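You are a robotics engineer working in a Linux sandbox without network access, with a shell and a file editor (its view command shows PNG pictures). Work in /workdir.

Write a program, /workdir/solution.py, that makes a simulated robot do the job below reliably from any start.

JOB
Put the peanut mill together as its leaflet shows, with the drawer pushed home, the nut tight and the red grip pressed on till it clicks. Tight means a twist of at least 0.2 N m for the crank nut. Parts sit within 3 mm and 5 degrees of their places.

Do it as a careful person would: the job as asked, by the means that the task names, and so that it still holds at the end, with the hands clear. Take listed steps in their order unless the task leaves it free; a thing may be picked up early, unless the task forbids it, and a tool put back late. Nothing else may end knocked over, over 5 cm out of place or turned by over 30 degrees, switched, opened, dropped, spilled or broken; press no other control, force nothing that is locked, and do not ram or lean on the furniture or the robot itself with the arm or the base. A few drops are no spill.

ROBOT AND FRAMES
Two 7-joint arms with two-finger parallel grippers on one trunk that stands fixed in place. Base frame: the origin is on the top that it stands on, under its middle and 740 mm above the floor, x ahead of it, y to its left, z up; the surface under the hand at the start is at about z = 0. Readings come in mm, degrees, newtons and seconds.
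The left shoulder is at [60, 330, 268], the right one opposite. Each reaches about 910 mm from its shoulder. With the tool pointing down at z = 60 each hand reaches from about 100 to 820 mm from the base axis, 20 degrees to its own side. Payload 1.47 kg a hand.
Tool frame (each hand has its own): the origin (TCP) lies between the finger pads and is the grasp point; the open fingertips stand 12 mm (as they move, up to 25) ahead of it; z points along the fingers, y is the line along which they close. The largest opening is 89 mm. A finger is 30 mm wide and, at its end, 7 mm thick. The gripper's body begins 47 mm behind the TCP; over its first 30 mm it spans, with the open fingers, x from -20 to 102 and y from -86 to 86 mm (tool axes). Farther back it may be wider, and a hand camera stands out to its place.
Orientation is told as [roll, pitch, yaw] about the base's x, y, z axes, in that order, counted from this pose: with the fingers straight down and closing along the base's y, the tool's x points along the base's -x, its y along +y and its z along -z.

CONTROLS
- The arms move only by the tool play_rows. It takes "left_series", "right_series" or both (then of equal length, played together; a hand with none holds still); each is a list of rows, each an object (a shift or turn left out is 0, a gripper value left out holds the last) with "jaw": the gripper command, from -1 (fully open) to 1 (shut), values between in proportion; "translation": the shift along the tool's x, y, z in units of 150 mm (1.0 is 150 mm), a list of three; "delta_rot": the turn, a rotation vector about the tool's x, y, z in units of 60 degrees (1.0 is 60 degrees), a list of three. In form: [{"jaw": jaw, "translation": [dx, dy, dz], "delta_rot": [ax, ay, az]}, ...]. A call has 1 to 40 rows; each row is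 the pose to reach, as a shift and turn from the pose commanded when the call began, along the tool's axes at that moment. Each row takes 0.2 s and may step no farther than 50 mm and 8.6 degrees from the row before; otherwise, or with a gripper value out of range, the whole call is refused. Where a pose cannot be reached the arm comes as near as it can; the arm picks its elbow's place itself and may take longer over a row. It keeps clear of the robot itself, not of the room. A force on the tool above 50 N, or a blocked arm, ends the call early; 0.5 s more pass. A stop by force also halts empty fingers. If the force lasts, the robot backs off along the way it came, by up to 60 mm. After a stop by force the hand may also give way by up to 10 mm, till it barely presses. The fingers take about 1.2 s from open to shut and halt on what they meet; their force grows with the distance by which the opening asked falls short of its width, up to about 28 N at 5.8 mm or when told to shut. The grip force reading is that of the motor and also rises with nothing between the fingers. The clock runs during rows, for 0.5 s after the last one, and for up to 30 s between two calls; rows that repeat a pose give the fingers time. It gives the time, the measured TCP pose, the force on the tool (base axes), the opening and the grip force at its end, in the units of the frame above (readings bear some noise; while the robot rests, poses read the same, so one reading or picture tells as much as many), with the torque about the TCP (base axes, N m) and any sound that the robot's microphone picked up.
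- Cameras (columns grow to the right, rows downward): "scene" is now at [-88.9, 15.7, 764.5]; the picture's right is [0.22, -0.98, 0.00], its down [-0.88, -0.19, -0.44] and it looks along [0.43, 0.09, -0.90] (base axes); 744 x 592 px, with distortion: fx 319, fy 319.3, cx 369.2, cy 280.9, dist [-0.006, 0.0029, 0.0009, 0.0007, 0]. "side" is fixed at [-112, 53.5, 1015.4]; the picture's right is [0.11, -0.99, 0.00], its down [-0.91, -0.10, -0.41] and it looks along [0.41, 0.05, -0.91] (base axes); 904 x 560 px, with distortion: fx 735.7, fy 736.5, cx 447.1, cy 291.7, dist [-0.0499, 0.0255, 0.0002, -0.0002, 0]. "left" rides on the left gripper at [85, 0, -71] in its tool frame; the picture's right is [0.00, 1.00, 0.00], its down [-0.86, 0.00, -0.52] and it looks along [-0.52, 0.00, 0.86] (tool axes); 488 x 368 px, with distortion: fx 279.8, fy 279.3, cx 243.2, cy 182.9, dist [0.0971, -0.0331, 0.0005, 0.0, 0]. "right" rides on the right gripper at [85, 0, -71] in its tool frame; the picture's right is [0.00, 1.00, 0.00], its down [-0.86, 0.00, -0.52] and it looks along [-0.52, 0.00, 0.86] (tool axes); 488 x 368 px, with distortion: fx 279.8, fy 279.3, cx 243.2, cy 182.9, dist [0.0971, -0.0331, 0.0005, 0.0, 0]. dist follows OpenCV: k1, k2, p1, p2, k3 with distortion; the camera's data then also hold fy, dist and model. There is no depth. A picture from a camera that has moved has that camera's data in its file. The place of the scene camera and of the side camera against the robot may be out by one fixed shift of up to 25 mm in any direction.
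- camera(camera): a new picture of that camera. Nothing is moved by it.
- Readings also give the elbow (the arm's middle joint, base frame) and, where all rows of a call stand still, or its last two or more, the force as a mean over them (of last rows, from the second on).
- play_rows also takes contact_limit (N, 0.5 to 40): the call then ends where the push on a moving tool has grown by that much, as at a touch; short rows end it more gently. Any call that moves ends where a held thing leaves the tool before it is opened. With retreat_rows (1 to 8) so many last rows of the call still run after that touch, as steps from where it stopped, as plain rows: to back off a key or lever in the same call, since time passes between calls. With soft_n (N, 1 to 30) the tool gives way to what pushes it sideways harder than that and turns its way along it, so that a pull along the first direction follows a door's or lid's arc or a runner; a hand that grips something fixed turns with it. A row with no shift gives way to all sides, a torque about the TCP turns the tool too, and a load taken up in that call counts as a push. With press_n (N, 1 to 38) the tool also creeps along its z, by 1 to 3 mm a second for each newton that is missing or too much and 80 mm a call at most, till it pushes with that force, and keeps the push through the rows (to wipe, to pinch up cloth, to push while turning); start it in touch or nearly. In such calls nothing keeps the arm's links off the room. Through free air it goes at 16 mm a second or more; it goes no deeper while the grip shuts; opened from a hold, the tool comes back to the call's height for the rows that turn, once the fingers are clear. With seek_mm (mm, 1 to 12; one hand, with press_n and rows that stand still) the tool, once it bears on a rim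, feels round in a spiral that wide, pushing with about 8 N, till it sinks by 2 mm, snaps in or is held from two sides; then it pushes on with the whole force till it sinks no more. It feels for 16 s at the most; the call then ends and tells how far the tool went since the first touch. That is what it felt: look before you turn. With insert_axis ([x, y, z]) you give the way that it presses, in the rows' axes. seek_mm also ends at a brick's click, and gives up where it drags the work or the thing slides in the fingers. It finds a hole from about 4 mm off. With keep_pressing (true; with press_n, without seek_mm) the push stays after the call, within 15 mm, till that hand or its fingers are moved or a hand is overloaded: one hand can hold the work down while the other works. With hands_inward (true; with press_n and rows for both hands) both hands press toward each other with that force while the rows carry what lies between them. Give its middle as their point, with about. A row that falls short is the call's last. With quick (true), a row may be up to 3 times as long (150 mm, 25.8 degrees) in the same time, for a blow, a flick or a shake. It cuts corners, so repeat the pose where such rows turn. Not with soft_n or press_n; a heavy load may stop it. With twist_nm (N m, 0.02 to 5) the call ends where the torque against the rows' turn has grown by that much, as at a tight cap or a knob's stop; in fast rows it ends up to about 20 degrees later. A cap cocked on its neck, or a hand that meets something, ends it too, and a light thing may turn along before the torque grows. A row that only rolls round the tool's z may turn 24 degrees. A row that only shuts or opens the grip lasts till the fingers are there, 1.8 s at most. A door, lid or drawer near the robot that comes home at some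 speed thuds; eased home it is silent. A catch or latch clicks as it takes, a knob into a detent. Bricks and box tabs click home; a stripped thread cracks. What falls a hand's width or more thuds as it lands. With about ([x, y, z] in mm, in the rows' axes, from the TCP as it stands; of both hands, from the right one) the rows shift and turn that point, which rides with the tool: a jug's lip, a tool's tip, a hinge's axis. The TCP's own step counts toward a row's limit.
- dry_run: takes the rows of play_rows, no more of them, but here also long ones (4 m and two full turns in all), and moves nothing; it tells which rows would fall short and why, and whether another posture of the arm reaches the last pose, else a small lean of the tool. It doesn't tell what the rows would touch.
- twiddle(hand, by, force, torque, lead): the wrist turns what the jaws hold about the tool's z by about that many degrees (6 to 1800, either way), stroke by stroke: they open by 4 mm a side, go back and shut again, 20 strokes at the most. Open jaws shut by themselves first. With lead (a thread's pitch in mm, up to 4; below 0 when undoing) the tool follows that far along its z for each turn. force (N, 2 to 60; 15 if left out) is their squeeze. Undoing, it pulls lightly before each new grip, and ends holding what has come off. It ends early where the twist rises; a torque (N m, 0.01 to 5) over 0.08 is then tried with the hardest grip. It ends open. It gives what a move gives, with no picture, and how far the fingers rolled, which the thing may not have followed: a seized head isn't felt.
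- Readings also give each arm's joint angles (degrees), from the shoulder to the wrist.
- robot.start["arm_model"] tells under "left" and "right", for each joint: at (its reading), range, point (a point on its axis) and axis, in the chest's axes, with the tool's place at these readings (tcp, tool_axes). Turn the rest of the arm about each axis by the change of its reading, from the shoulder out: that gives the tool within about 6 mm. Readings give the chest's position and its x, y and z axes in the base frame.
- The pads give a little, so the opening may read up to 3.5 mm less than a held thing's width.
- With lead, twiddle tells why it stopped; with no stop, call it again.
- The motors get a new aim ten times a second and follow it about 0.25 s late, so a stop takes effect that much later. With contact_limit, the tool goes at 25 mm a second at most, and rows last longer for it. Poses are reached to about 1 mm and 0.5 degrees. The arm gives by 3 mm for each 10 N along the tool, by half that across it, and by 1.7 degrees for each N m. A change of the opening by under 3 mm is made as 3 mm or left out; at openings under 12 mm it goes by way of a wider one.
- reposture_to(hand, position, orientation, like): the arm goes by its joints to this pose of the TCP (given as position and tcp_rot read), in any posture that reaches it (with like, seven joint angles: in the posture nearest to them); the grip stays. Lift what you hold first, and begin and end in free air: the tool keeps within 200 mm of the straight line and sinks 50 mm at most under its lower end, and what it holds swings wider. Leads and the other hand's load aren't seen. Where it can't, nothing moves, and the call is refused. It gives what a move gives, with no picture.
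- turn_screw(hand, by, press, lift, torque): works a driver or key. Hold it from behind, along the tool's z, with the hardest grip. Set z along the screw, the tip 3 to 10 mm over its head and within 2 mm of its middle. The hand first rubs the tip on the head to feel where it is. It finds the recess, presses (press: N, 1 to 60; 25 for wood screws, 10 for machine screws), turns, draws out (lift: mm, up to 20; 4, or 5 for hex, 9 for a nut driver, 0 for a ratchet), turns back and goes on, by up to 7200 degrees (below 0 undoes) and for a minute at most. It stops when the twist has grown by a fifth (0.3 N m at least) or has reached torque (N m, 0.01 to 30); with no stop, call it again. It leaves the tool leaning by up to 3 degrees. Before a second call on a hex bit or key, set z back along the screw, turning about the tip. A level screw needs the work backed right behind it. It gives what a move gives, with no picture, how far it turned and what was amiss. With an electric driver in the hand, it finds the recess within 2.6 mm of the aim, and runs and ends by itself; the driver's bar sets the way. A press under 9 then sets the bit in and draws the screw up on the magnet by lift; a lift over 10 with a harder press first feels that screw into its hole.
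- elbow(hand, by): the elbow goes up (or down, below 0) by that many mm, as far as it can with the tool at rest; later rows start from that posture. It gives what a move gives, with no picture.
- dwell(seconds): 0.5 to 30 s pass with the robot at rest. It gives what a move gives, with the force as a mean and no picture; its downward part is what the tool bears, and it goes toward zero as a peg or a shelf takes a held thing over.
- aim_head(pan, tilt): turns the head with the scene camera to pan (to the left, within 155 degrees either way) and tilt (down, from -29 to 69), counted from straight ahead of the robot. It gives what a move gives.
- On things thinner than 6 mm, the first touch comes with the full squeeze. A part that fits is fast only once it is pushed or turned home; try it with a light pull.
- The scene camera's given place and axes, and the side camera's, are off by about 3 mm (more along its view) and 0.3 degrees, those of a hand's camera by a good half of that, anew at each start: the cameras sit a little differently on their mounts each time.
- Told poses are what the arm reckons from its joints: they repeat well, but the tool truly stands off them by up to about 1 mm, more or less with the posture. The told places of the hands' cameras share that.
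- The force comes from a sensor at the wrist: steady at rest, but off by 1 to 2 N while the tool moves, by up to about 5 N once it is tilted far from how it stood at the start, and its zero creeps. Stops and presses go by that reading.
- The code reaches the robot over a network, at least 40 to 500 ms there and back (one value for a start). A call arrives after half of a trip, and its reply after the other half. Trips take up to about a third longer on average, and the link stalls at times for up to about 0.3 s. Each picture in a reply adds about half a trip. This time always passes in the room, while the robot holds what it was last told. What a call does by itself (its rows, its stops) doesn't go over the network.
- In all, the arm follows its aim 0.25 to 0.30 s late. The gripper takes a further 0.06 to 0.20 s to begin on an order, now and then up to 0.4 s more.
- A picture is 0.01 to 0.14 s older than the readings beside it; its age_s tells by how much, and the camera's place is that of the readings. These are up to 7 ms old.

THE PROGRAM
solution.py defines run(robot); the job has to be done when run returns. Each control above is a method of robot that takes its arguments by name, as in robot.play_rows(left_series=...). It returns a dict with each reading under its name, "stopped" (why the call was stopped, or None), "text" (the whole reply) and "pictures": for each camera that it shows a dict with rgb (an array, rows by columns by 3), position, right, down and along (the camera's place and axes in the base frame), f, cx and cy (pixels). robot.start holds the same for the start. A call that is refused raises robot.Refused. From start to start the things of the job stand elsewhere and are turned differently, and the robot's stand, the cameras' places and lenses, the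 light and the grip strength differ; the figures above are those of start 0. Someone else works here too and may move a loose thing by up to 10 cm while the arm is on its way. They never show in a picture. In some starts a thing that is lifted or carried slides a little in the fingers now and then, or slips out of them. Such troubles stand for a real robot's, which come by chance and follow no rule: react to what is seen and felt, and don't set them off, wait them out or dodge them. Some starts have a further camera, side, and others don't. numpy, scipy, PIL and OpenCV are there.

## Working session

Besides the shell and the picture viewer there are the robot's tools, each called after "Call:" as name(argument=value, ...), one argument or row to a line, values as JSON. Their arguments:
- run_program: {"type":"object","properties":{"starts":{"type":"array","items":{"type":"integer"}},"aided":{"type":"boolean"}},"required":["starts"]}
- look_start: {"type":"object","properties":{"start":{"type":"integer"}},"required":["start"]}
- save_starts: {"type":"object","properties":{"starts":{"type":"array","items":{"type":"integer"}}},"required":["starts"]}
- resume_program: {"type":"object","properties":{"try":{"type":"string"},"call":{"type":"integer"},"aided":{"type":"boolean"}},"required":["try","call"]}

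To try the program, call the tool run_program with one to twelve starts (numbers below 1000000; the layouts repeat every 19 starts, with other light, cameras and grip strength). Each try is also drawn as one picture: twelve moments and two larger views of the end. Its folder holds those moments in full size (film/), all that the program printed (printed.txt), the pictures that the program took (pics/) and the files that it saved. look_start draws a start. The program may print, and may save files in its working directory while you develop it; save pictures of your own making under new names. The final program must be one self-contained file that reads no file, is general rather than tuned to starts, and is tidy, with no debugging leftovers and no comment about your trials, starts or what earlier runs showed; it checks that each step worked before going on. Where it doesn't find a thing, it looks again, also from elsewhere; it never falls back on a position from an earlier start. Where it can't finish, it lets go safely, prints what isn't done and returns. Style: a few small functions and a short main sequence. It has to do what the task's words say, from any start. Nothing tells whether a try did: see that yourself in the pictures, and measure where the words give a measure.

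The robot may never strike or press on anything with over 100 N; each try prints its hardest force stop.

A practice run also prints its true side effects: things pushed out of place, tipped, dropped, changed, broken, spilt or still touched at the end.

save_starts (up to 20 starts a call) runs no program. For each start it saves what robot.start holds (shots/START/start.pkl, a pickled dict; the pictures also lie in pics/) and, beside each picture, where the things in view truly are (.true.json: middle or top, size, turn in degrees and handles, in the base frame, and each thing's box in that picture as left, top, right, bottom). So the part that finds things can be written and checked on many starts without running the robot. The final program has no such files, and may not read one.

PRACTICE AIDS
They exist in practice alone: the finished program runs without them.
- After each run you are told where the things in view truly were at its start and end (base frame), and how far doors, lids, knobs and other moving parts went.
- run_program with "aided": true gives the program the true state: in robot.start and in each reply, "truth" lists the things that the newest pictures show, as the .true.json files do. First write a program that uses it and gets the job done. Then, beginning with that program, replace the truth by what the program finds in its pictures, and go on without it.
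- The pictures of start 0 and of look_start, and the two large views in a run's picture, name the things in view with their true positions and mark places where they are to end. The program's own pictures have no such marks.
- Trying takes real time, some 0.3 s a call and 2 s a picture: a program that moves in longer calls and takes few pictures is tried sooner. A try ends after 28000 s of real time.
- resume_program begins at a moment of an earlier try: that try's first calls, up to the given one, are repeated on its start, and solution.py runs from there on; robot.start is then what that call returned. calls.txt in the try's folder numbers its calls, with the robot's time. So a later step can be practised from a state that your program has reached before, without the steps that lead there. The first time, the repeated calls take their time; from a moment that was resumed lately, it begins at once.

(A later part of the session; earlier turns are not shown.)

View /workdir/v/m.png

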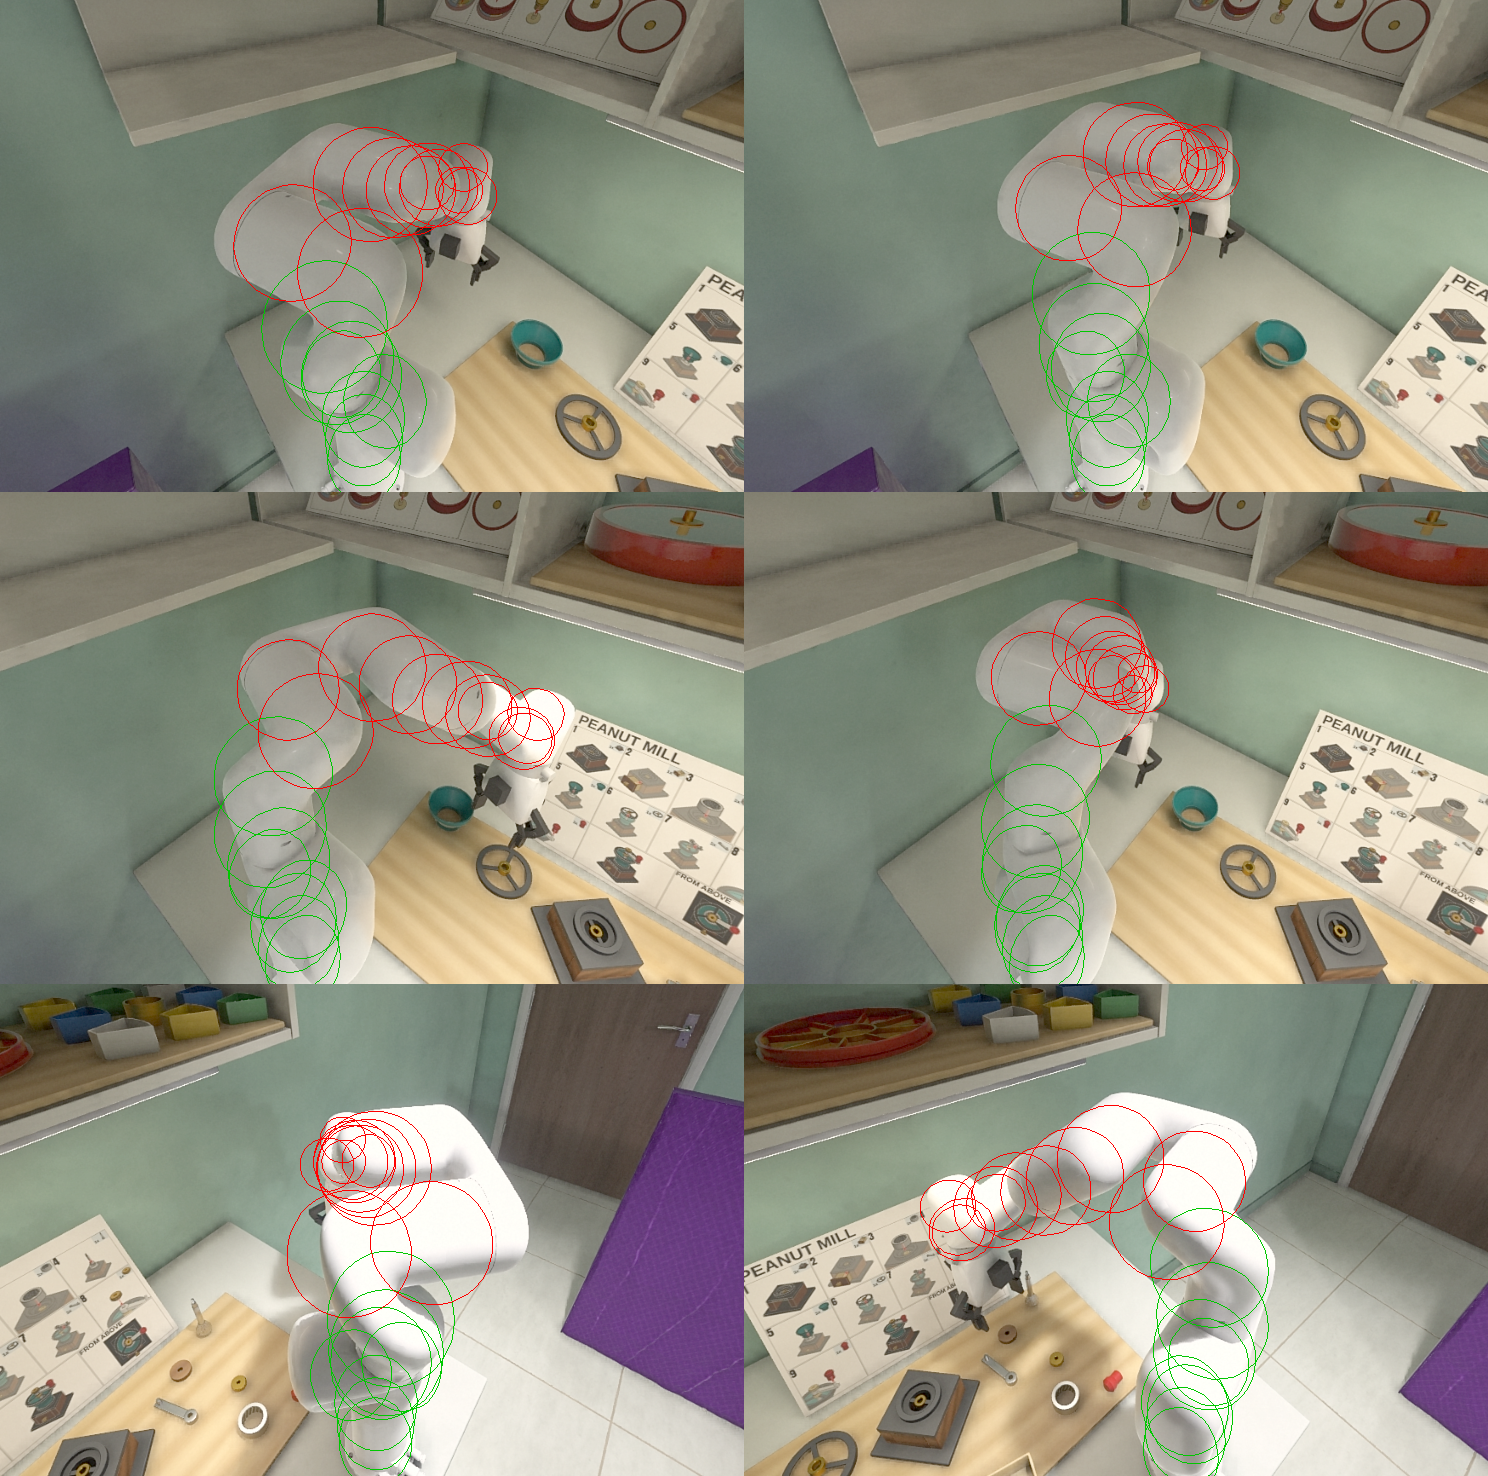

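```bash
cd /workdir; ls; ls dev; ls runs | tail -20; wc -l src/*.py
```

```text
dev
pics
runs
shots
solution.py
src
src_039
src_041
src_042
start0
v
base.py
build.sh
cell0.py
dbg.py
dims.py
ed.py
f2.py
f3.py
f4.py
f5.py
fing.py
fingE.pkl
fingE2.pkl
fit1.pkl
geo.py
kin.py
l.sh
lib0.py
live.py
live.sh
mock.py
mock2.py
mont.py
p.sh
show.py
t1.py
t10.py
t11.py
t12.py
t2.py
t3.py
t4.py
t5.py
t6.py
t7.py
t8.py
t9.py
truth.py
v.sh
vis.py
x1.py
x2.py
x3.py
x_ring.py
x_room.py
x_self.py
x_survey.py
y1.py
y2.py
y3.py
y4.py
y5.py
041_start76
041_start77
041_start78
041_start80
042_start81
042_start82
042_start83
042_start84
042_start85
042_start86
042_start87
042_start88
042_start89
042_start90
042_start91
042_start92
043_start84
043_start90
043_start92
044_start90
  196 src/a_geo.py
   47 src/b_parts.py
  150 src/c_vis.py
  310 src/d_arm.py
   78 src/e_cell.py
  187 src/f_find.py
  234 src/g_plan.py
  218 src/h_steps.py
  245 src/i_crank.py
  134 src/j_main.py
 1799 total
```

```bash
cd /workdir; cat src/a_geo.py src/b_parts.py src/c_vis.py
```

```text
"""Assembles the peanut mill: drawer, ring, spindle, hopper, guide, crank, nut, grip.

Lengths are in mm, angles in degrees, poses are 4x4 matrices. Parts are found by fitting
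the edges of their shapes to the hand cameras' pictures.
"""
import contextlib
import functools
import itertools

import cv2
import numpy as np
from scipy.sparse.csgraph import dijkstra
from scipy.spatial.transform import Rotation

# ---------------------------------------------------------------- geometry

EYE = np.eye(4)
UP = np.array([0.0, 0.0, 1.0])
DOWN = np.diag([-1.0, 1.0, -1.0, 1.0])
inv = np.linalg.inv


class Trouble(Exception):
    """A step did not go as planned."""


class Slipped(Trouble):
    """A part has left the fingers."""


def norm(v):
    return np.linalg.norm(v, axis=-1)


def unit(v):
    return v / (norm(v)[..., None] + 1e-12)


def shift(x=0.0, y=0.0, z=0.0):
    T = np.eye(4)
    T[:3, 3] = x, y, z
    return T


def turn(x=0.0, y=0.0, z=0.0):
    """The turn by a rotation vector."""
    T = np.eye(4)
    T[:3, :3] = cv2.Rodrigues(np.radians([x, y, z]))[0]
    return T


def apply(T, points):
    return np.asarray(points) @ T[:3, :3].T + T[:3, 3]


def about(point, T):
    """The move T, made about the point."""
    return shift(*point) @ T @ shift(*-np.array(point))


def turn_of(T):
    return Rotation.from_matrix(T[..., :3, :3]).as_rotvec(degrees=True)


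def tilt_of(T):
    return np.degrees(np.arccos(np.clip(T[2, 2], -1, 1)))


def heading(v):
    return np.degrees(np.arctan2(v[1], v[0]))


def wrap(angle, period=360):
    return (angle + period / 2) % period - period / 2


def flat(x, y, z, yaw=0.0):
    return shift(x, y, z) @ turn(z=yaw)


class Box:
    def __init__(self, x, y, z, at=EYE):
        self.lo, self.hi = np.array([x, y, z], float).T
        self.at, self.back = at, inv(at)
        points, ways = [], []
        for k in range(3):
            n = max(1, int((self.hi[k] - self.lo[k]) / 2.5))
            along = self.lo[k] + (np.arange(n) + 0.5) / n * (self.hi[k] - self.lo[k])
            for corner in itertools.product(*[r for j, r in enumerate((x, y, z)) if j != k]):
                points.append(np.insert(np.tile(np.array(corner, float), (n, 1)), k, along, 1))
                ways.append(np.tile(EYE[k, :3], (n, 1)))
        self.points, self.ways = np.vstack(points), np.vstack(ways)

    def gap(self, points):
        q = np.abs(points - (self.lo + self.hi) / 2) - (self.hi - self.lo) / 2
        return norm(np.maximum(q, 0)) + np.minimum(q.max(-1), 0)

    def edges(self, eye):
        return self.points, self.ways


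class Lathe:
    """A solid of revolution about z; the profile (r, z) runs counter-clockwise."""

    def __init__(self, *profile, at=EYE):
        self.profile = np.array(profile, float)
        self.at, self.back = at, inv(at)
        points, ways = [], []
        for r, z in self.profile[self.profile[:, 0] > 0]:
            a = np.linspace(0, 2 * np.pi, max(16, int(2.5 * r)), endpoint=False)
            points.append(np.c_[r * np.cos(a), r * np.sin(a), 0 * a + z])
            ways.append(np.c_[-np.sin(a), np.cos(a), 0 * a])
        self.points, self.ways = np.vstack(points), np.vstack(ways)
        self.lo = np.array([0, self.profile[:, 1].min() - 30])
        solid = np.zeros(np.ceil((self.profile.max(0) + 30 - self.lo) * 8).astype(int)[::-1], np.uint8)
        cv2.fillPoly(solid, [np.round((self.profile - self.lo) * 8).astype(np.int32)], 1)
        outside, inside = (cv2.distanceTransform(m, cv2.DIST_L2, 5) for m in (1 - solid, solid))
        self.table = (outside - inside) / 8

    def gap(self, points):
        q = (np.stack([np.hypot(points[..., 0], points[..., 1]), points[..., 2]], -1) - self.lo) * 8
        k = np.clip(q, 0, np.array(self.table.shape[::-1]) - 1)
        cell = np.round(k).astype(int)
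        return self.table[cell[..., 1], cell[..., 0]] + norm(q - k) / 8

    def edges(self, eye):
        """The rims, and the outline of each outer face as seen from the eye."""
        points, ways = [self.points], [self.ways]
        far, towards = np.hypot(*eye[:2]) + 1e-9, np.arctan2(eye[1], eye[0])
        for a, b in zip(self.profile, np.roll(self.profile, -1, 0)):
            dr, dz = b - a
            cos = (a[0] + dr / dz * (eye[2] - a[1])) / far if dz > 0.5 else 1
            if abs(cos) < 1:
                n = max(1, int(norm(b - a) / 2))
                line = a + (b - a) * (np.arange(n)[:, None] + 0.5) / n
                for t in towards + np.arccos(cos), towards - np.arccos(cos):
                    plane = np.array([[np.cos(t), np.sin(t), 0], [0, 0, 1]])
                    points.append(line @ plane)
                    ways.append(np.tile(unit(b - a) @ plane, (n, 1)))
        return np.vstack(points), np.vstack(ways)


class Lines:
    """Bare edges, each given by its two ends."""
    at = back = EYE

    def __init__(self, ends):
        lines = [np.linspace(a, b, 3 + int(norm(b - a) / 1.5)) for a, b in np.array(ends)]
        self.points, self.ways = np.vstack(lines), np.vstack([unit(np.gradient(line, axis=0)) for line in lines])

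    def gap(self, points):
        return np.ones(points.shape[:-1])

    def edges(self, eye):
        return self.points, self.ways


def tube(inner, outer, z0, z1, at=EYE):
    return Lathe((inner, z0), (outer, z0), (outer, z1), (inner, z1), at=at)


class Shape:
    SIGHT = np.cumsum(np.minimum(1.0 + 0.2 * np.arange(55), 2.8))

    def __init__(self, *solids):
        self.solids, self.seen = solids, {}
        for box in (s for s in solids if isinstance(s, Box)):
            corners = 0.5 * np.array(list(itertools.product((-1, 1), repeat=3))) * (1 - box.ways[:, None])
            sharp = (self.gap(apply(box.at, box.points[:, None] + corners)) < 0).sum(1) % 4 > 0
            box.points, box.ways = box.points[sharp], box.ways[sharp]
        points = np.vstack([apply(s.at, s.points) for s in solids])
        self.middle = (points.min(0) + points.max(0)) / 2
        self.radius = norm(points - self.middle).max()
        self.hull = points[np.unique(np.round(points / 9), axis=0, return_index=True)[1]]
        self.points = points

    def gap(self, points):
        return np.min([s.gap(apply(s.back, points)) for s in self.solids], 0)

    def hides(self, points, eye, depth=0.3):
        return (self.gap(points[:, None] + unit(eye - points)[:, None] * self.SIGHT[:, None]) < -depth).any(1)

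    def edges(self, eye, every=1):
        """Points on the edges that the eye sees, and the edges' directions there."""
        found = [(s, *s.edges(apply(s.back, eye))) for s in self.solids]
        points = np.vstack([apply(s.at, p) for s, p, _ in found])[::every]
        ways = np.vstack([w @ s.at[:3, :3].T for s, _, w in found])[::every]
        seen = ~self.hides(points, eye)
        return points[seen], ways[seen]

    def sketch(self, eye):
        """A few of the edges, as seen from about the eye's direction."""
        key = tuple(np.round(6 * unit(eye - self.middle)))
        if key not in self.seen:
            self.seen[key] = self.edges(self.middle + 50 * np.array(key), 1 + len(self.points) // 110)
        return self.seen[key]


# ---------------------------------------------------------------- the parts (z up when assembled)

SHAPES = {
    "body": Shape(Box((-70, 70), (-70, 70), (0, 11.3)), Box((-50, -29.2), (-50, 50), (11.3, 56)),
                  Box((29.2, 50), (-50, 50), (11.3, 56)), Box((-50, 50), (42, 50), (11.3, 56)),
                  Box((-50, 50), (-50, 50), (56, 66)), tube(26.7, 36, 66, 76), tube(0, 18.1, 65, 66),
                  tube(4.8, 8.8, 65, 66.4)),
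    "hopper": Shape(Lathe((26.8, 0), (30.8, 0), (30.8, 12.8), (50, 46.6), (50, 56), (47.3, 56), (47.3, 46.8), (26.8, 12.8))),
    "guide": Shape(Lathe((50.8, 0), (54.6, 0), (54.6, 10.5), (43.7, 10.5), (43.7, 7), (50.8, 7)), tube(7.6, 11.6, 7, 20.7),
                   *[Box((-3.7, 3.7), (11, 44), (7, 10.5), turn(z=a)) for a in (0, 120, 240)]),
    "drawer": Shape(Box((-27.5, -24.5), (-31, 58), (0, 39.7)), Box((24.5, 27.5), (-31, 58), (0, 39.7)),
                    Box((-27.5, 27.5), (55, 58), (0, 39.7)), Box((-27.5, 27.5), (-31, 58), (0, 3)),
                    Box((-35, 35), (-38, -31), (0, 43)),
                    Lathe((0, 38), (3.9, 38), (3.9, 49.3), (8.8, 49.3), (8.8, 56.5), (0, 56.5), at=shift(z=22) @ turn(90))),
    "ring": Shape(Lathe((18.7, 0), (24.9, 0), (26, 1.1), (26, 20.9), (24.9, 22), (18.7, 22))),
    "stand": Shape(tube(4.8, 18, 0, 11)),
    "crank": Shape(tube(4.6, 11.1, 0, 12.4), Box((9, 78.5), (-7.1, 7.1), (0, 8.4)), tube(0, 3.6, 8.4, 24, shift(69.5))),
    "spindle": Shape(Lathe((0, 0), (4, 0), (4, 9.5), (16, 9.5), (7.5, 34), (6, 34), (6, 90.7), (4.7, 90.7), (4.7, 101),
                           (2.6, 101), (2.6, 113), (0, 113))),
    "grip": Shape(Lathe((3.8, 0), (10.6, 0), (10.6, 16.7), (13.9, 23.3), (13.9, 30.2), (7.7, 36), (0, 36), (0, 16), (3.8, 16))),
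    "nut": Shape(Lathe((3.8, 0), (9, 0), (9, 4), (13.7, 4), (13.7, 14.2), (3.8, 14.2))),
    "board": Shape(Box((-170, 170), (-380, 380), (0, 12))),
}
BOARD_TOP = 12
ROUND = ("hopper", "ring", "stand", "spindle", "grip", "nut")
SYMMETRY = {"body": 90, "guide": 120, **dict.fromkeys(ROUND, 1)}
# The ways in which each thing can rest: turns from upright.
STANCES = {
    "body": [EYE], "stand": [EYE],
    "hopper": [EYE, turn(y=180), turn(y=68)],
    "guide": [EYE, turn(y=167)],
    "drawer": [EYE, turn(y=90), turn(y=-90), turn(y=180), turn(x=-90)],
    "ring": [EYE, turn(y=90)],
    "crank": [EYE, turn(x=90), turn(x=-90), turn(y=-9) @ turn(x=180)],
    "spindle": [EYE, turn(y=97)],
    "grip": [turn(y=82), EYE, turn(y=180)],
    "nut": [EYE, turn(y=180), turn(y=90)],
}


def resting(name, stance):
    """The pose of a thing that rests on z = 0 with its middle over the origin."""
    shape = SHAPES[name]
    x, y, _ = apply(stance, shape.middle)
    return shift(-x, -y, -apply(stance, shape.points)[:, 2].min()) @ stance


# ---------------------------------------------------------------- seeing

COMPASS = np.array([f(np.radians(np.arange(0, 180, 15))) for f in (np.cos, np.sin)])


class View:
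    """A picture, its camera and its colour gradients."""

    def __init__(self, picture, lens=EYE):
        self.rgb = picture["rgb"]
        self.told = shift(*picture["position"])
        self.told[:3, :3] = Rotation.from_matrix(np.array([picture[k] for k in ("right", "down", "along")]).T).as_matrix()
        self.T = self.told @ lens
        self.f = np.array([picture["f"], picture.get("fy", picture["f"])])
        self.centre, self.dist = np.array([picture["cx"], picture["cy"]]), picture.get("dist", np.zeros(5))
        self.size = np.array(self.rgb.shape[1::-1])
        image = self.rgb.astype(np.float32)
        sharp, level = cv2.GaussianBlur(image, (0, 0), 0.7), cv2.GaussianBlur(image, (0, 0), 5) + 25
        self.slopes = [cv2.Scharr(sharp, -1, *d, scale=1 / 32) / level for d in ((1, 0), (0, 1))]
        self.shade = np.full(image.shape[:2], 1e4, np.float32)

    def project(self, points):
        local = (points - self.T[:3, 3]) @ self.T[:3, :3]
        x, y = (local[..., k] / np.maximum(local[..., 2], 1) for k in (0, 1))
        k1, k2, p1, p2, k3 = self.dist
        r2 = np.minimum(x * x + y * y, 2.2)
        g = 1 + r2 * (k1 + r2 * (k2 + r2 * k3))
        return np.stack([x * g + 2 * p1 * x * y + p2 * (r2 + 2 * x * x),
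                         y * g + 2 * p2 * x * y + p1 * (r2 + 2 * y * y)], -1) * self.f + self.centre

    def depth(self, points):
        return (points - self.T[:3, 3]) @ self.T[:3, 2]

    def block(self, balls):
        """Notes where balls (x, y, z, radius) are in the way."""
        balls = balls[self.depth(balls[:, :3]) > balls[:, 3] + 10]
        balls = balls[np.argsort(-self.depth(balls[:, :3]))]
        for pixel, depth, radius in zip(self.project(balls[:, :3]), self.depth(balls[:, :3]), balls[:, 3]):
            cv2.circle(self.shade, [int(c) for c in pixel.round()], int(self.f[0] * radius / depth * 1.15 + 2), depth, -1)

    def shows(self, points):
        pixels, depth = self.project(points), self.depth(points)
        u, v = np.moveaxis(np.clip(pixels, 0, self.size - 1).astype(int), -1, 0)
        return ((pixels > 3) & (pixels < self.size - 4)).all(-1) & (depth > 20) & (depth < self.shade[v, u])

    def outline(self, points, ways):
        """Pixels of edge points, their normals in the picture and the edge's length there per mm."""
        pixels = self.project(points)
        along = self.project(points + ways) - pixels
        return pixels, unit(along)[:, ::-1] * (1, -1), norm(along)

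    def crossings(self, pixels, normals, reach):
        """The edges met along each normal: their distances and weights."""
        t = np.arange(-reach, reach + 0.1, 0.5)
        at = (pixels[:, None] + normals[:, None] * t[:, None]).astype(np.float32)
        gx, gy = (cv2.remap(g, at, None, cv2.INTER_CUBIC) for g in self.slopes)
        nx, ny = normals.T[..., None, None]
        across, along = norm(gx * nx + gy * ny), norm(gy * nx - gx * ny)[:, 1:-1]
        a, b, c = across[:, :-2], across[:, 1:-1], across[:, 2:]
        peak = (b > a) & (b >= c)
        weight = peak * b * b / (b * b + 0.05 ** 2) * np.exp(-(2 * along / (b + 1e-6)) ** 2)
        return t[1:-1] + peak * 0.25 * (a - c) / np.minimum(a - 2 * b + c, -1e-9), weight

    def edge_maps(self, spread, known):
        """For 8 directions, how clearly an edge passes near each pixel; and which pixels are still unexplained."""
        gx, gy = self.slopes
        a, b = (gx * gx - gy * gy).sum(-1), 2 * (gx * gy).sum(-1)
        energy, angle = np.hypot(a, b), np.degrees(np.arctan2(b, a)) / 2
        disc = cv2.getStructuringElement(cv2.MORPH_ELLIPSE, (2 * spread + 1,) * 2)
        strength = energy / (energy + 0.035 ** 2)
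        maps = np.array([cv2.dilate(strength * np.exp(-(wrap(angle - 22.5 * k, 180) / 22) ** 2), disc) for k in range(8)])
        usable = (self.shade > 5e3).astype(np.uint8)
        for shape, T in known:
            if (self.depth(apply(T, shape.hull)) > 20).all():
                cv2.fillConvexPoly(usable, cv2.convexHull(self.project(apply(T, shape.points)).astype(np.int32)), 0)
        usable[[0, -1]] = usable[:, [0, -1]] = 0
        usable = cv2.erode(usable, disc)
        return ((maps - 0.6 * maps.mean(0)) * usable).astype(np.float32), usable


def fit(shape, T, views, doubt=(3, 3, 3, 5, 5, 5), blur=3.0, axes=EYE, others=()):
    """Fits a shape's edges to the views, from the pose T on.

    doubt tells how far off T may be along and about the axes, blur how far off its edges may look (mm).
    Returns the pose, the share of its edges that were found, and how many mm of edge were in view.
    """
    frame = shift(*apply(T, shape.middle)) @ turn(*turn_of(axes))
    start, stiffness, x = T, 1 / np.array(doubt, float) ** 2, np.zeros(6)
    for k, sigma in enumerate(np.geomspace(blur, 0.3, 8)):
        if k in (0, 4):
            sights = [(v, *visible_edges(shape, T, v, others)) for v in views]
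            sights = [s for s in sights if len(s[1]) > 3]
        H, g, found, count = np.diag(stiffness), -stiffness * x, 0, 0
        for view, points, ways in sights:
            points = apply(T, points)
            pixels, normals, length = view.outline(points, ways @ T[:3, :3].T)
            scale = view.f[0] / view.depth(points).mean()
            wide = max(0.7, sigma * scale)
            t, weight = view.crossings(pixels, normals, int(2.5 * wide) + 2)
            weight *= np.exp(-0.5 * (t / wide) ** 2)
            miss, weight = (weight * t).sum(1) / (weight.sum(1) + 1e-9), weight.sum(1)
            size = np.minimum(length, 2)
            weight = size * weight / (weight + 0.3)
            pull = np.stack([((view.project(points + a) - pixels) * normals).sum(1) for a in frame[:3, :3].T], 1)
            J = np.c_[pull, np.radians(np.cross(apply(inv(frame), points) - x[:3], pull))]
            H, g = H + J.T @ (J * weight[:, None]) / 4, g + J.T @ (weight * miss) / 4
            across = (normals @ COMPASS) ** 2
            found, count = found + (weight @ across / (size @ across + 1e-9)).min() * size.sum(), count + size.sum()
        x += np.linalg.solve(H, g)
        T = frame @ shift(*x[:3]) @ turn(*x[3:]) @ inv(frame) @ start
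    return T, found / (count + 1e-9), count


def visible_edges(shape, T, view, others):
    if not view.shows(apply(T, shape.hull)).any():
        return (), ()
    eye = view.T[:3, 3]
    points, ways = shape.edges(apply(inv(T), eye))
    seen = view.shows(apply(T, points))
    for other, at in others:
        if norm(apply(at, other.middle) - apply(T, shape.middle)) < other.radius + shape.radius + 60:
            seen[seen] = ~other.hides(apply(inv(at) @ T, points[seen]), apply(inv(at), eye), 0)
    return points[seen], ways[seen]


def sweep(shape, rest, yaws, tiles, grid, views, maps):
    """Scores the shape, resting as given, at each yaw and at each grid point of each tile."""
    scores = np.zeros((len(tiles), len(yaws), len(grid)))
    for i, tile in enumerate(tiles):
        poses = [flat(*tile, yaw) @ rest for yaw in yaws]
        total, count, full = np.zeros((3, len(yaws), len(grid)))
        for view, (strength, usable) in zip(views, maps):
            if (np.abs(view.project(apply(poses[0], shape.hull)) - view.size / 2) > view.size / 2).any(1).all():
                continue
            drawn = [(T, *shape.sketch(apply(inv(T), view.T[:3, 3]))) for T in poses]
            points, ways = np.vstack([apply(T, p) for T, p, _ in drawn]), np.vstack([w @ T[:3, :3].T for T, _, w in drawn])
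            pixels, normals, _ = view.outline(points, ways)
            slide = np.stack([view.project(points + a) - pixels for a in EYE[:2, :3]], 2).astype(np.float32)
            at = pixels.astype(np.float32)[..., None] + slide @ grid.T + 0.5
            u, v = (np.clip(at[:, k], 0, view.size[k] - 1).astype(np.int32) for k in (0, 1))
            cell = v * view.size[0] + u
            kind = np.round(heading(normals.T) / 22.5).astype(np.int32) % 8 * usable.size
            starts = np.cumsum([0] + [len(p) for _, p, _ in drawn[:-1]])
            total += np.add.reduceat(strength.take(cell + kind[:, None]), starts)
            count += np.add.reduceat(usable.take(cell), starts, dtype=np.int32)
            full = np.maximum(full, len(points) / len(yaws))
        scores[i] = total / (count + 0.7 * full + 1)
    return scores
```

```bash
cd /workdir; cat src/d_arm.py src/e_cell.py
```

```text
# ---------------------------------------------------------------- arms

CAMERA = np.array([85.0, 0.0, -71.0])
CAMERA_LOOKS = np.array([-0.516, 0.0, 0.857])
WIDEST = 88.8
PALM = np.array([(0, y, -73, 27) for y in (-27, 0, 27)] + [(0, y, -108, 35) for y in (-20, 20)]
                + [(x, y, -56, 10) for x in (-15, 15) for y in (-42, -20, 0, 20, 42)]
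                + [(0, 0, -145, 44), (-42, 0, -96, 22), (89, 0, -79, 21), (60, 0, -100, 11)], float)
FINGER = np.array([(-6, 14, -47, 10), (6, 14, -47, 10), (0, 26, -59, 10), (0, 34, -70, 10), (0, 33, -84, 10)]
                  + [(x, 7.5, -z, 7) for z in (15, 25, 35) for x in (-3, 3)]
                  + [(x, 3.5, -z, 3.5) for z in (3.3, 10, 17, 24, 31, 38) for x in (-11.8, -6, 0, 6, 11.8)], float)
ROUGH_HAND = np.r_[:len(PALM) + 7, len(PALM) + len(FINGER) + np.arange(7)]
# Balls round the arm's links: link, place from the shoulder with all joints at zero, radius.
LINKS = np.array([(0, 0, 0, z, 62) for z in (-230, -160, -90)] + [(1, 0, y, 0, 55) for y in (-35, 35)]
                 + [(1, 0, 0, z, 62) for z in (70, 140)] + [(2, 15, 0, 220, 60)]
                 + [(3, 52, y, 293, 52) for y in (-35, 35)] + [(3, -15, 0, z, 55) for z in (340, 400, 460)]
                 + [(4, -25, 0, z, 58) for z in (520, 580)] + [(4, -25, y, 635, 45) for y in (-35, 35)]
                 + [(5, -100, 0, z, 42) for z in (635, 685)], float)
# The room that the controller wants round the first links of a hand's own arm, and round those of the other arm.
OWN_ROOM, MATE_ROOM = np.outer([25] * 3 + [30] * 4, EYE[3]), np.outer([25] * 3 + [55] * 5, EYE[3])
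POST = np.array([(0, 0, 40, 62), (5, 0, 110, 62)] + [(-50 - z / 9, 0, z, 48) for z in range(150, 850, 60)], float)


# The outline of the open fingers, as the hand's camera sees it.
FINGERS = Shape(Lines([np.array(ends) * (1, side, 1) for side in (1, -1) for ends in (
    ((-11, 44.4, 10.3), (10, 44.4, 10.3)), ((-14.6, 44.4, -13), (-14.55, 44.4, 7.5)),
    ((13.7, 47.5, 11.55), (13.7, 49.8, 11.55)), ((13.7, 52.8, -1), (13.7, 52.8, 9.5)))]))


def fingertip(width):
    """How far the fingertips stand ahead of the TCP at this opening."""
    return np.sqrt(55 ** 2 - (width / 2 - 8.9) ** 2) - 30


def hand_balls(tools, width, load=None):
    """Balls (x, y, z, radius) that fill the gripper and its load, for each tool pose."""
    finger = FINGER + (0, width / 2, fingertip(width), 0)
    balls = np.vstack([PALM, finger, finger * (1, -1, 1, 1)])
    if load:
        points = apply(load[1], SHAPES[load[0]].hull)
        balls = np.vstack([balls, np.c_[points, np.ones(len(points))]])
    placed = np.c_[balls[:, :3], np.ones(len(balls))] @ tools.transpose(0, 2, 1)
    placed[..., 3] = balls[:, 3]
    return placed


def ball_gap(a, b):
    return (norm(a[:, :, None, :3] - b[..., None, :, :3]) - a[:, :, None, 3] - b[..., None, :, 3]).min((1, 2))


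class Arm:
    def __init__(self, cell, side):
        self.cell, self.side, self.held, self.helping = cell, side, None, False
        self.rest = np.array([-25.0 if side == "left" else -45.0, -20, 0, 145, 0, 55, 0])
        start = cell.robot.start
        model = start["arm_model"][side]
        self.read(start)
        self.zero, self.range = np.array(model["at"]), np.array(model["range"])
        self.point, self.axis = np.array(model["point"]) + start["chest position"], unit(np.array(model["axis"]))
        self.cross = np.array([np.cross(EYE[:3, :3], a) for a in self.axis])
        self.tool = inv(self.frames(self.q)[0, 6]) @ self.T
        self.spin = np.sign(self.axis[6] @ self.T[:3, 2])
        self.link = LINKS[:, 0].astype(int)
        upright = inv(self.frames(np.zeros(7))[0, self.link])
        self.link_balls = (upright @ np.c_[LINKS[:, 1:4] + self.point[0], np.ones(len(LINKS))][..., None])
        self.lens, self.shunned, self.trail, self.grip = EYE, [], [], 0

    def read(self, reply):
        self.T = shift(*reply[self.side + "_position"])
        self.T[:3, :3] = Rotation.from_euler("xyz", reply[self.side + "_tcp_rot"], degrees=True).as_matrix()
        self.T = self.T @ DOWN
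        self.q, self.force = (np.array(reply[self.side + k], float) for k in ("_joint angles", "_wrist_force"))
        self.width, self.twist = reply[self.side + "_gripper_width"], reply[self.side + "_moment"][2]

    # Kinematics, for many postures at once.

    def frames(self, q):
        a = np.radians(np.atleast_2d(q) - self.zero)[..., None, None]
        G = np.tile(EYE, a.shape[:2] + (1, 1))
        G[..., :3, :3] += np.sin(a) * self.cross + (1 - np.cos(a)) * (self.cross @ self.cross)
        G[..., :3, 3] = self.point - (G[..., :3, :3] @ self.point[..., None])[..., 0]
        for j in range(1, 7):
            G[:, j] = G[:, j - 1] @ G[:, j]
        return G

    def tool_at(self, q):
        return self.frames(q)[:, 6] @ self.tool

    def solve(self, goals, q, rounds=14):
        """Postures near q for the tool poses, and which of them reach their pose."""
        q, stiff = np.array(q, float), np.array([1, 1, 0.3, 1, 1, 1, 1])
        for _ in range(rounds):
            G = self.frames(q)
            T = G[:, 6] @ self.tool
            axis = (G[..., :3, :3] @ self.axis[..., None])[..., 0]
            point = (G[..., :3, :3] @ self.point[..., None])[..., 0] + G[..., :3, 3]
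            J = np.concatenate([np.cross(axis, T[:, None, :3, 3] - point), 250 * axis], 2) * stiff[:, None]
            spin = turn_of(goals[:, :3, :3] @ T[:, :3, :3].transpose(0, 2, 1))
            miss = np.c_[goals[:, :3, 3] - T[:, :3, 3], 250 * np.radians(spin)]
            step = np.degrees(J @ np.linalg.solve(J.transpose(0, 2, 1) @ J + 60 * np.eye(6), miss[..., None]))[..., 0]
            q += stiff * step / np.maximum(1, np.abs(step).max(1, keepdims=True) / 30)
            q[:, :6] = np.clip(q[:, :6], self.range[:6, 0] + 3, self.range[:6, 1] - 3)
        return q, norm(miss) < 1

    def postures(self, goals, swivel=0):
        """Postures for the tool poses with the elbow up, or swung aside."""
        out = goals[:, :2, 3] - 220 * goals[:, :2, 2] - self.point[0, :2]
        q = np.tile([0.0, 0, 0, 125, 0, 55, 0], (len(goals), 1))
        q[:, 0], q[:, 2] = heading(out.T) * np.sign(self.axis[0, 2]) - swivel, swivel
        q[:, 6] = self.spin * turn_of(inv(self.tool_at(q)) @ goals)[:, 2]
        q, reached = self.solve(goals, q, 24)
        q[:, 6] = wrap(q[:, 6])
        return q, reached & (np.abs(q[:, 6]) < 170)

    def balls(self, q, width, load=None):
        """Balls that fill the links, and balls that fill the hand and its load."""
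        G = self.frames(q)
        links = (G[:, self.link] @ self.link_balls)[..., 0]
        links[..., 3] = LINKS[:, 4]
        return links, hand_balls(G[:, 6] @ self.tool, width, load)

    def gaps(self, q, width, skip=(), load=None, mate_q=None):
        """The clearance of the arm and its load (name, pose in the tool's frame), and that from the controller's limits."""
        links, hand = self.balls(q, width, load)
        moving = np.concatenate([links[:, 5:], hand[:, ROUGH_HAND]], 1)
        mate = self.cell.mate(self)
        their_links, their_hand = mate.balls(mate.q if mate_q is None else mate_q, mate.width)
        robot = np.vstack([POST, their_links[0], their_hand[0, ROUGH_HAND]])
        room = self.cell.gap(np.concatenate([links[:, 5:] + (0, 0, 0, 6), hand], 1), skip)
        return (np.minimum(room, ball_gap(moving, robot) - 6),
                np.minimum(ball_gap(moving[:, 8:], links[:, :7] + OWN_ROOM), ball_gap(moving, their_links[:, :8] + MATE_ROOM)))

    def gap(self, q, width=None, skip=(), load=None, mate_q=None):
        return np.minimum(*self.gaps(q, self.width if width is None else width, skip, load, mate_q))

    def reach(self, tools, width, skip=(), ways=(), mate_q=None):
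        """For each tool pose the best posture at the end of the last way, and how awkward it is (inf: out of reach).

        A way (move, back) leads from the pose by a move in the room, and back along the tool; from 50 back, the fingers are open.
        """
        mate = self.cell.mate(self)
        mate_q = mate_q if mate_q is not None else mate.q if mate.helping else mate.rest
        tools, swivel = np.tile(tools, (3, 1, 1)), np.repeat([0, 50, -50], len(tools))
        q, cost, worst = np.zeros((len(tools), 7)), np.full(len(tools), np.inf), np.zeros(len(tools))
        k = np.flatnonzero(np.tile(self.cell.gap(hand_balls(tools[:len(tools) // 3], width), skip) > 1.5, 3))
        first = None
        for n, (move, back) in enumerate([(EYE, 0), *ways]):
            if not len(k):
                break
            goals = move @ tools[k] @ shift(z=-back)
            q[k], reached = self.postures(goals, swivel[k]) if first is None else self.solve(goals, first[k])
            first = q.copy() if first is None else first
            k = k[reached]
            gap, room = self.gaps(q[k], WIDEST if back >= 50 else width, skip, None, mate_q)
            spare = np.minimum(q[k] - self.range[:, 0], self.range[:, 1] - q[k]).min(1)
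            worst[k] = np.maximum(worst[k], 8 / np.clip(gap, 1, 15) + 12 / np.clip(spare, 1, 25) + np.maximum(0, 10 - room) / 2.5)
            k = k[(gap > 1.5) & (spare > 2.9) & (room > (1.5 if n == len(ways) else -18))]
        cost[k] = (worst + np.abs(swivel) / 40 + np.abs(q[:, 6]) / 200 + norm((q - self.q)[:, :6]) / 200)[k]
        for posture in self.shunned:
            cost += 20 * (np.abs(q - posture).max(1) < 20)
        best = cost.reshape(3, -1).argmin(0) * (len(tools) // 3) + np.arange(len(tools) // 3)
        return q[best], cost[best]

    def calibrate(self, picture):
        """Finds from the open fingers how far the camera sits from its told place."""
        view = View(picture)
        starts = [shift(*view.T[:3, :3] @ (x, y, z)) @ self.T for x in (-2, 2) for y in (-1.5, 1.5) for z in (-6, 0, 6)]
        seen = max((fit(FINGERS, T, [view], (4, 4, 6, 0.01, 0.01, 0.01), 2.5, view.T) for T in starts), key=lambda f: f[1])[0]
        self.lens = shift(*(self.T - seen)[:3, 3] @ view.T[:3, :3])

    # Moves.

    def call(self, control, **arguments):
        reply = getattr(self.cell.robot, control)(**arguments)
        for arm in self.cell.arms:
            arm.read(reply)
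        self.cell.heard += str(reply.get("heard", ""))
        if reply["stopped"] and self.lost():
            raise Slipped("the %s slipped out" % self.held[0])
        return reply

    def lost(self):
        """Whether the fingers have closed on what they should hold."""
        return self.held and self.width < max(self.grip - 3, self.grip / 2)

    def rows(self, goal, step=30, turning=8):
        move = inv(self.T) @ goal
        way, spin = move[:3, 3], turn_of(move)
        n = int(min(40, np.ceil(max(norm(way) / step, norm(spin) / turning, 1))))
        return [{"translation": list(way * k / n / 150), "delta_rot": list(spin * k / n / 60)} for k in range(1, n + 1)]

    def play(self, rows, **options):
        return self.call("play_rows", **{self.side + "_series": rows}, **options)

    def line(self, goal, step=30, turning=8, **options):
        self.trail.append(self.T[:3, 3])
        return self.play(self.rows(goal, step, turning), **options)

    def retrace(self):
        """Goes back the way that the tool has come since it last travelled."""
        trail, self.trail = self.trail, []
        for place in trail[::-1]:
            here = self.T[:3, 3]
            if norm(place - here) > 8 and norm(place - trail[0]) < norm(here - trail[0]):
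                self.play(self.rows(shift(*place - here) @ self.T, 5), contact_limit=12)

    def dry_run(self, goal, *steps):
        return self.cell.robot.dry_run(**{self.side + "_series": self.rows(goal, *steps)})["text"]

    def may_reach(self, goal):
        """False for a pose so near to an arm's base that the controller allows it in no posture."""
        if min(norm(goal[:2, 3] - arm.point[0, :2]) for arm in self.cell.arms) > 200:
            return True
        self.cell.mate(self).park()
        return "no clear posture" not in self.dry_run(goal, 4000, 360)

    def jaws(self, width):
        return self.play([{"jaw": float(np.clip(1 - 2 * width / WIDEST, -1, 1))}])

    def spread(self):
        """Opens the fingers fully if there is room for that."""
        if self.width < WIDEST - 3 and self.gaps(self.q, WIDEST)[0][0] > 0:
            self.jaws(WIDEST)

    def free(self, a, b, margin):
        """Whether the straight way between two postures keeps the margin, as far as its ends do."""
        share = np.linspace(0, 1, 3 + int(np.abs((b - a) * (1, 1, 1, 1, 0.6, 0.6, 0.25)).max() / 1.2))[:, None]
        q = a + (b - a) * share
        gap, place = self.gap(q, load=self.held), self.tool_at(q)[:, :3, 3]
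        ends = [gap[k] - 2 + 0.08 * norm(place - place[k]) for k in (0, -1)]
        return (gap > np.minimum(margin, np.minimum(*ends))).all()

    def route(self, goal, margin, attempt):
        """The shortest free chain of postures to the goal; a load is kept as low as can be."""
        ends = np.array([self.q, goal])
        rng, tools = np.random.default_rng(attempt), self.tool_at(ends)
        shares, rises = (8, (0, 25, 55, 95, 140, 190)) if self.held else (4, (40, 80, 130, 190))
        seeds = ends[0] + (ends[1] - ends[0]) * np.repeat(np.linspace(0, 1, shares), len(rises))[:, None]
        lifted = self.tool_at(seeds)
        lifted[:, 2, 3] = np.minimum(tools[:, 2, 3].min() + np.tile(rises, shares), 270)
        vias, reached = self.solve(lifted, seeds)
        spread = seeds[rng.integers(len(seeds), size=40 * attempt)] + rng.normal(0, 18, (40 * attempt, 7))
        vias = np.vstack([vias[reached], np.clip(spread, self.range[:, 0] + 5, self.range[:, 1] - 5)])
        nodes = np.vstack([ends, vias[self.gap(vias, load=self.held) > margin] if len(vias) else vias])
        cost, checked = 25 + norm((nodes[:, None] - nodes) * (1, 1, 1, 1, 0.7, 0.7, 0.4)), set()
        if self.held:
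            places = (self.tool_at(nodes) @ self.held[1])[:, :3, 3]
            z = places[:, 2] / 90
            cost += (norm(places[:, None] - places) + cost) * (z[:, None] ** 2 + z[:, None] * z + z ** 2) / 3
        for _ in range(300 if self.held else 80):
            length, before = dijkstra(cost, indices=0, return_predecessors=True)
            if not np.isfinite(length[1]):
                break
            path = [1]
            while path[0]:
                path.insert(0, before[path[0]])
            for a, b in zip(path, path[1:]):
                if (a, b) not in checked and not self.free(nodes[a], nodes[b], margin):
                    cost[a, b] = cost[b, a] = 0
                    break
                checked.add((a, b))
            else:
                return nodes[path]
        return None

    def reposture(self, q):
        T = self.tool_at(q)[0] @ DOWN
        angles = cv2.RQDecomp3x3(T[:3, :3])[0]
        self.trail = []
        reply = self.call("reposture_to", hand=self.side, position=list(T[:3, 3]), orientation=list(angles), like=list(q))
        if reply["stopped"]:
            raise Trouble("the arm met something on its way")

    def travel(self, goal):
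        """Goes to a posture round whatever is in the way."""
        for attempt in range(4):
            path = self.route(goal, 20 - 3 * attempt, attempt)
            if path is None:
                continue
            try:
                for a, b in zip(path, path[1:]):
                    n = int(np.ceil(np.abs((b - a) / (60, 60, 90, 60, 90, 80, 360)).max() + 1e-6))
                    for k in range(1, n + 1):
                        self.reposture(a + (b - a) * k / n)
                return
            except self.cell.robot.Refused:
                continue
        self.shunned.append(goal)
        raise Trouble("the %s arm finds no way" % self.side)

    def park(self, first=True):
        """Goes to rest, after the other arm if that bars the way."""
        if self.helping or np.abs(self.rest - self.q)[:6].max() < 8:
            return
        rest = np.r_[self.rest[:6], np.clip(self.q[6], -120, 120)]
        if first and self.route(rest, 14, 1) is None:
            self.cell.mate(self).park(False)
        self.travel(rest)

    def go(self, posture):
        self.cell.mate(self).park()
        self.travel(posture)


def facing(target, distance, yaw, pitch, roll=0):
    """The tool pose from which the hand's camera has the target in the middle; at pitch 31 it looks straight down."""
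    T = turn(z=yaw) @ turn(y=pitch) @ turn(x=roll) @ DOWN
    return shift(*(target - apply(T, CAMERA + CAMERA_LOOKS * distance))) @ T


# ---------------------------------------------------------------- the workplace

def outside(*beyond):
    """The distance from a box, given how far beyond each of its faces a point lies."""
    return norm(np.maximum(np.stack(beyond, -1), 0)) + np.minimum(np.max(beyond, 0), 0)


class Cell:
    """The robot and where things are believed to be."""

    def __init__(self, robot):
        self.robot, self.board, self.heard = robot, flat(330, 20, 0), ""
        self.poses, self.mill = {}, []
        self.arms = [Arm(self, side) for side in ("left", "right")]

    def mate(self, arm):
        return self.arms[arm is self.arms[0]]

    def riders(self, name, T):
        """The poses of the parts that are mounted on a thing, if that is at T."""
        names = {"body": self.mill[1:], "crank": {"grip"} & set(self.mill)}.get(name, ())
        return {rider: T @ inv(self.poses[name]) @ self.poses[rider] for rider in names}

    def note(self, name, T):
        self.poses.update({**self.riders(name, T), name: T})

    def off_board(self, points):
        x, y, _ = np.moveaxis(apply(inv(self.board), points), -1, 0)
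        return outside(np.abs(x) - 170, np.abs(y) - 380)

    def gap(self, balls, skip=()):
        """The clearance of sets of balls from the table, board, leaflet, walls, shelves, screens and parts."""
        points, radius = balls[..., :3], balls[..., 3]
        x, _, z = np.moveaxis(points, -1, 0)
        bx, by, _ = np.moveaxis(apply(inv(self.board), points), -1, 0)
        room = np.min([outside((174 + 0.5 * z - bx) * 0.89, np.abs(by) - 290, z - 270), 365 - bx, 760 - by,
                       outside(-bx, 590 - z), outside(520 - by, 590 - z), outside(x + 195, z - 420)], 0)
        gap = np.min([room - 4, z, outside(self.off_board(points), z - BOARD_TOP)], 0)
        for name, T in self.poses.items():
            shape = SHAPES[name]
            near = norm(points - apply(T, shape.middle)) - radius < shape.radius + 30
            if name not in skip and near.any():
                gap[near] = np.minimum(gap[near], shape.gap(apply(inv(T), points[near])))
        return (gap - radius).min(1, initial=99)

    def depth_in(self, name, T, skip):
        """How deep a thing at that pose would reach into its surroundings."""
        return -self.gap(np.pad(apply(T, SHAPES[name].hull), ((0, 0), (0, 1)))[None], skip)[0]

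    def look(self, arm):
        view = View(self.robot.camera(camera=arm.side)["pictures"][arm.side], arm.lens)
        view.block(np.vstack([balls[0] for a in self.arms for balls in a.balls(a.q, a.width)]))
        return view

    def look_at(self, point, yaw=None, pitch=18, distance=300, arms=None):
        """Brings a free hand's camera above the point, as near as can be to the given yaw and pitch, and looks."""
        options = np.array(list(itertools.product((distance, distance - 40), range(0, 360, 20), pitch + np.arange(-24, 49, 12))))
        tools = np.array([facing(np.array(point), *option) for option in options])
        wish = (distance - options[:, 0]) / 40 + np.abs(options[:, 2] - pitch) / 12 + np.maximum(0, 170 - tools[:, 2, 3]) / 10
        if yaw is not None:
            wish += np.abs(wrap(options[:, 1] - yaw)) / 20
        plans = []
        for arm in arms or [a for a in self.arms if not a.held and not a.helping]:
            q, cost = arm.reach(tools, WIDEST)
            cost += wish + norm(q - arm.q) / 150
            plans.append((cost.min(), arm, q[cost.argmin()]))
        cost, arm, q = min(plans, key=lambda plan: plan[0])
        if cost == np.inf:
            raise Trouble("no hand can look there")
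        arm.go(q)
        return self.look(arm)

    def others(self, name, T):
        """The shapes and poses of all other things, if the named one is at T."""
        held = {a.held[0]: a.T @ a.held[1] for a in self.arms if a.held}
        return [(SHAPES[n], at) for n, at in {**self.poses, **held, **self.riders(name, T)}.items() if n != name]
```

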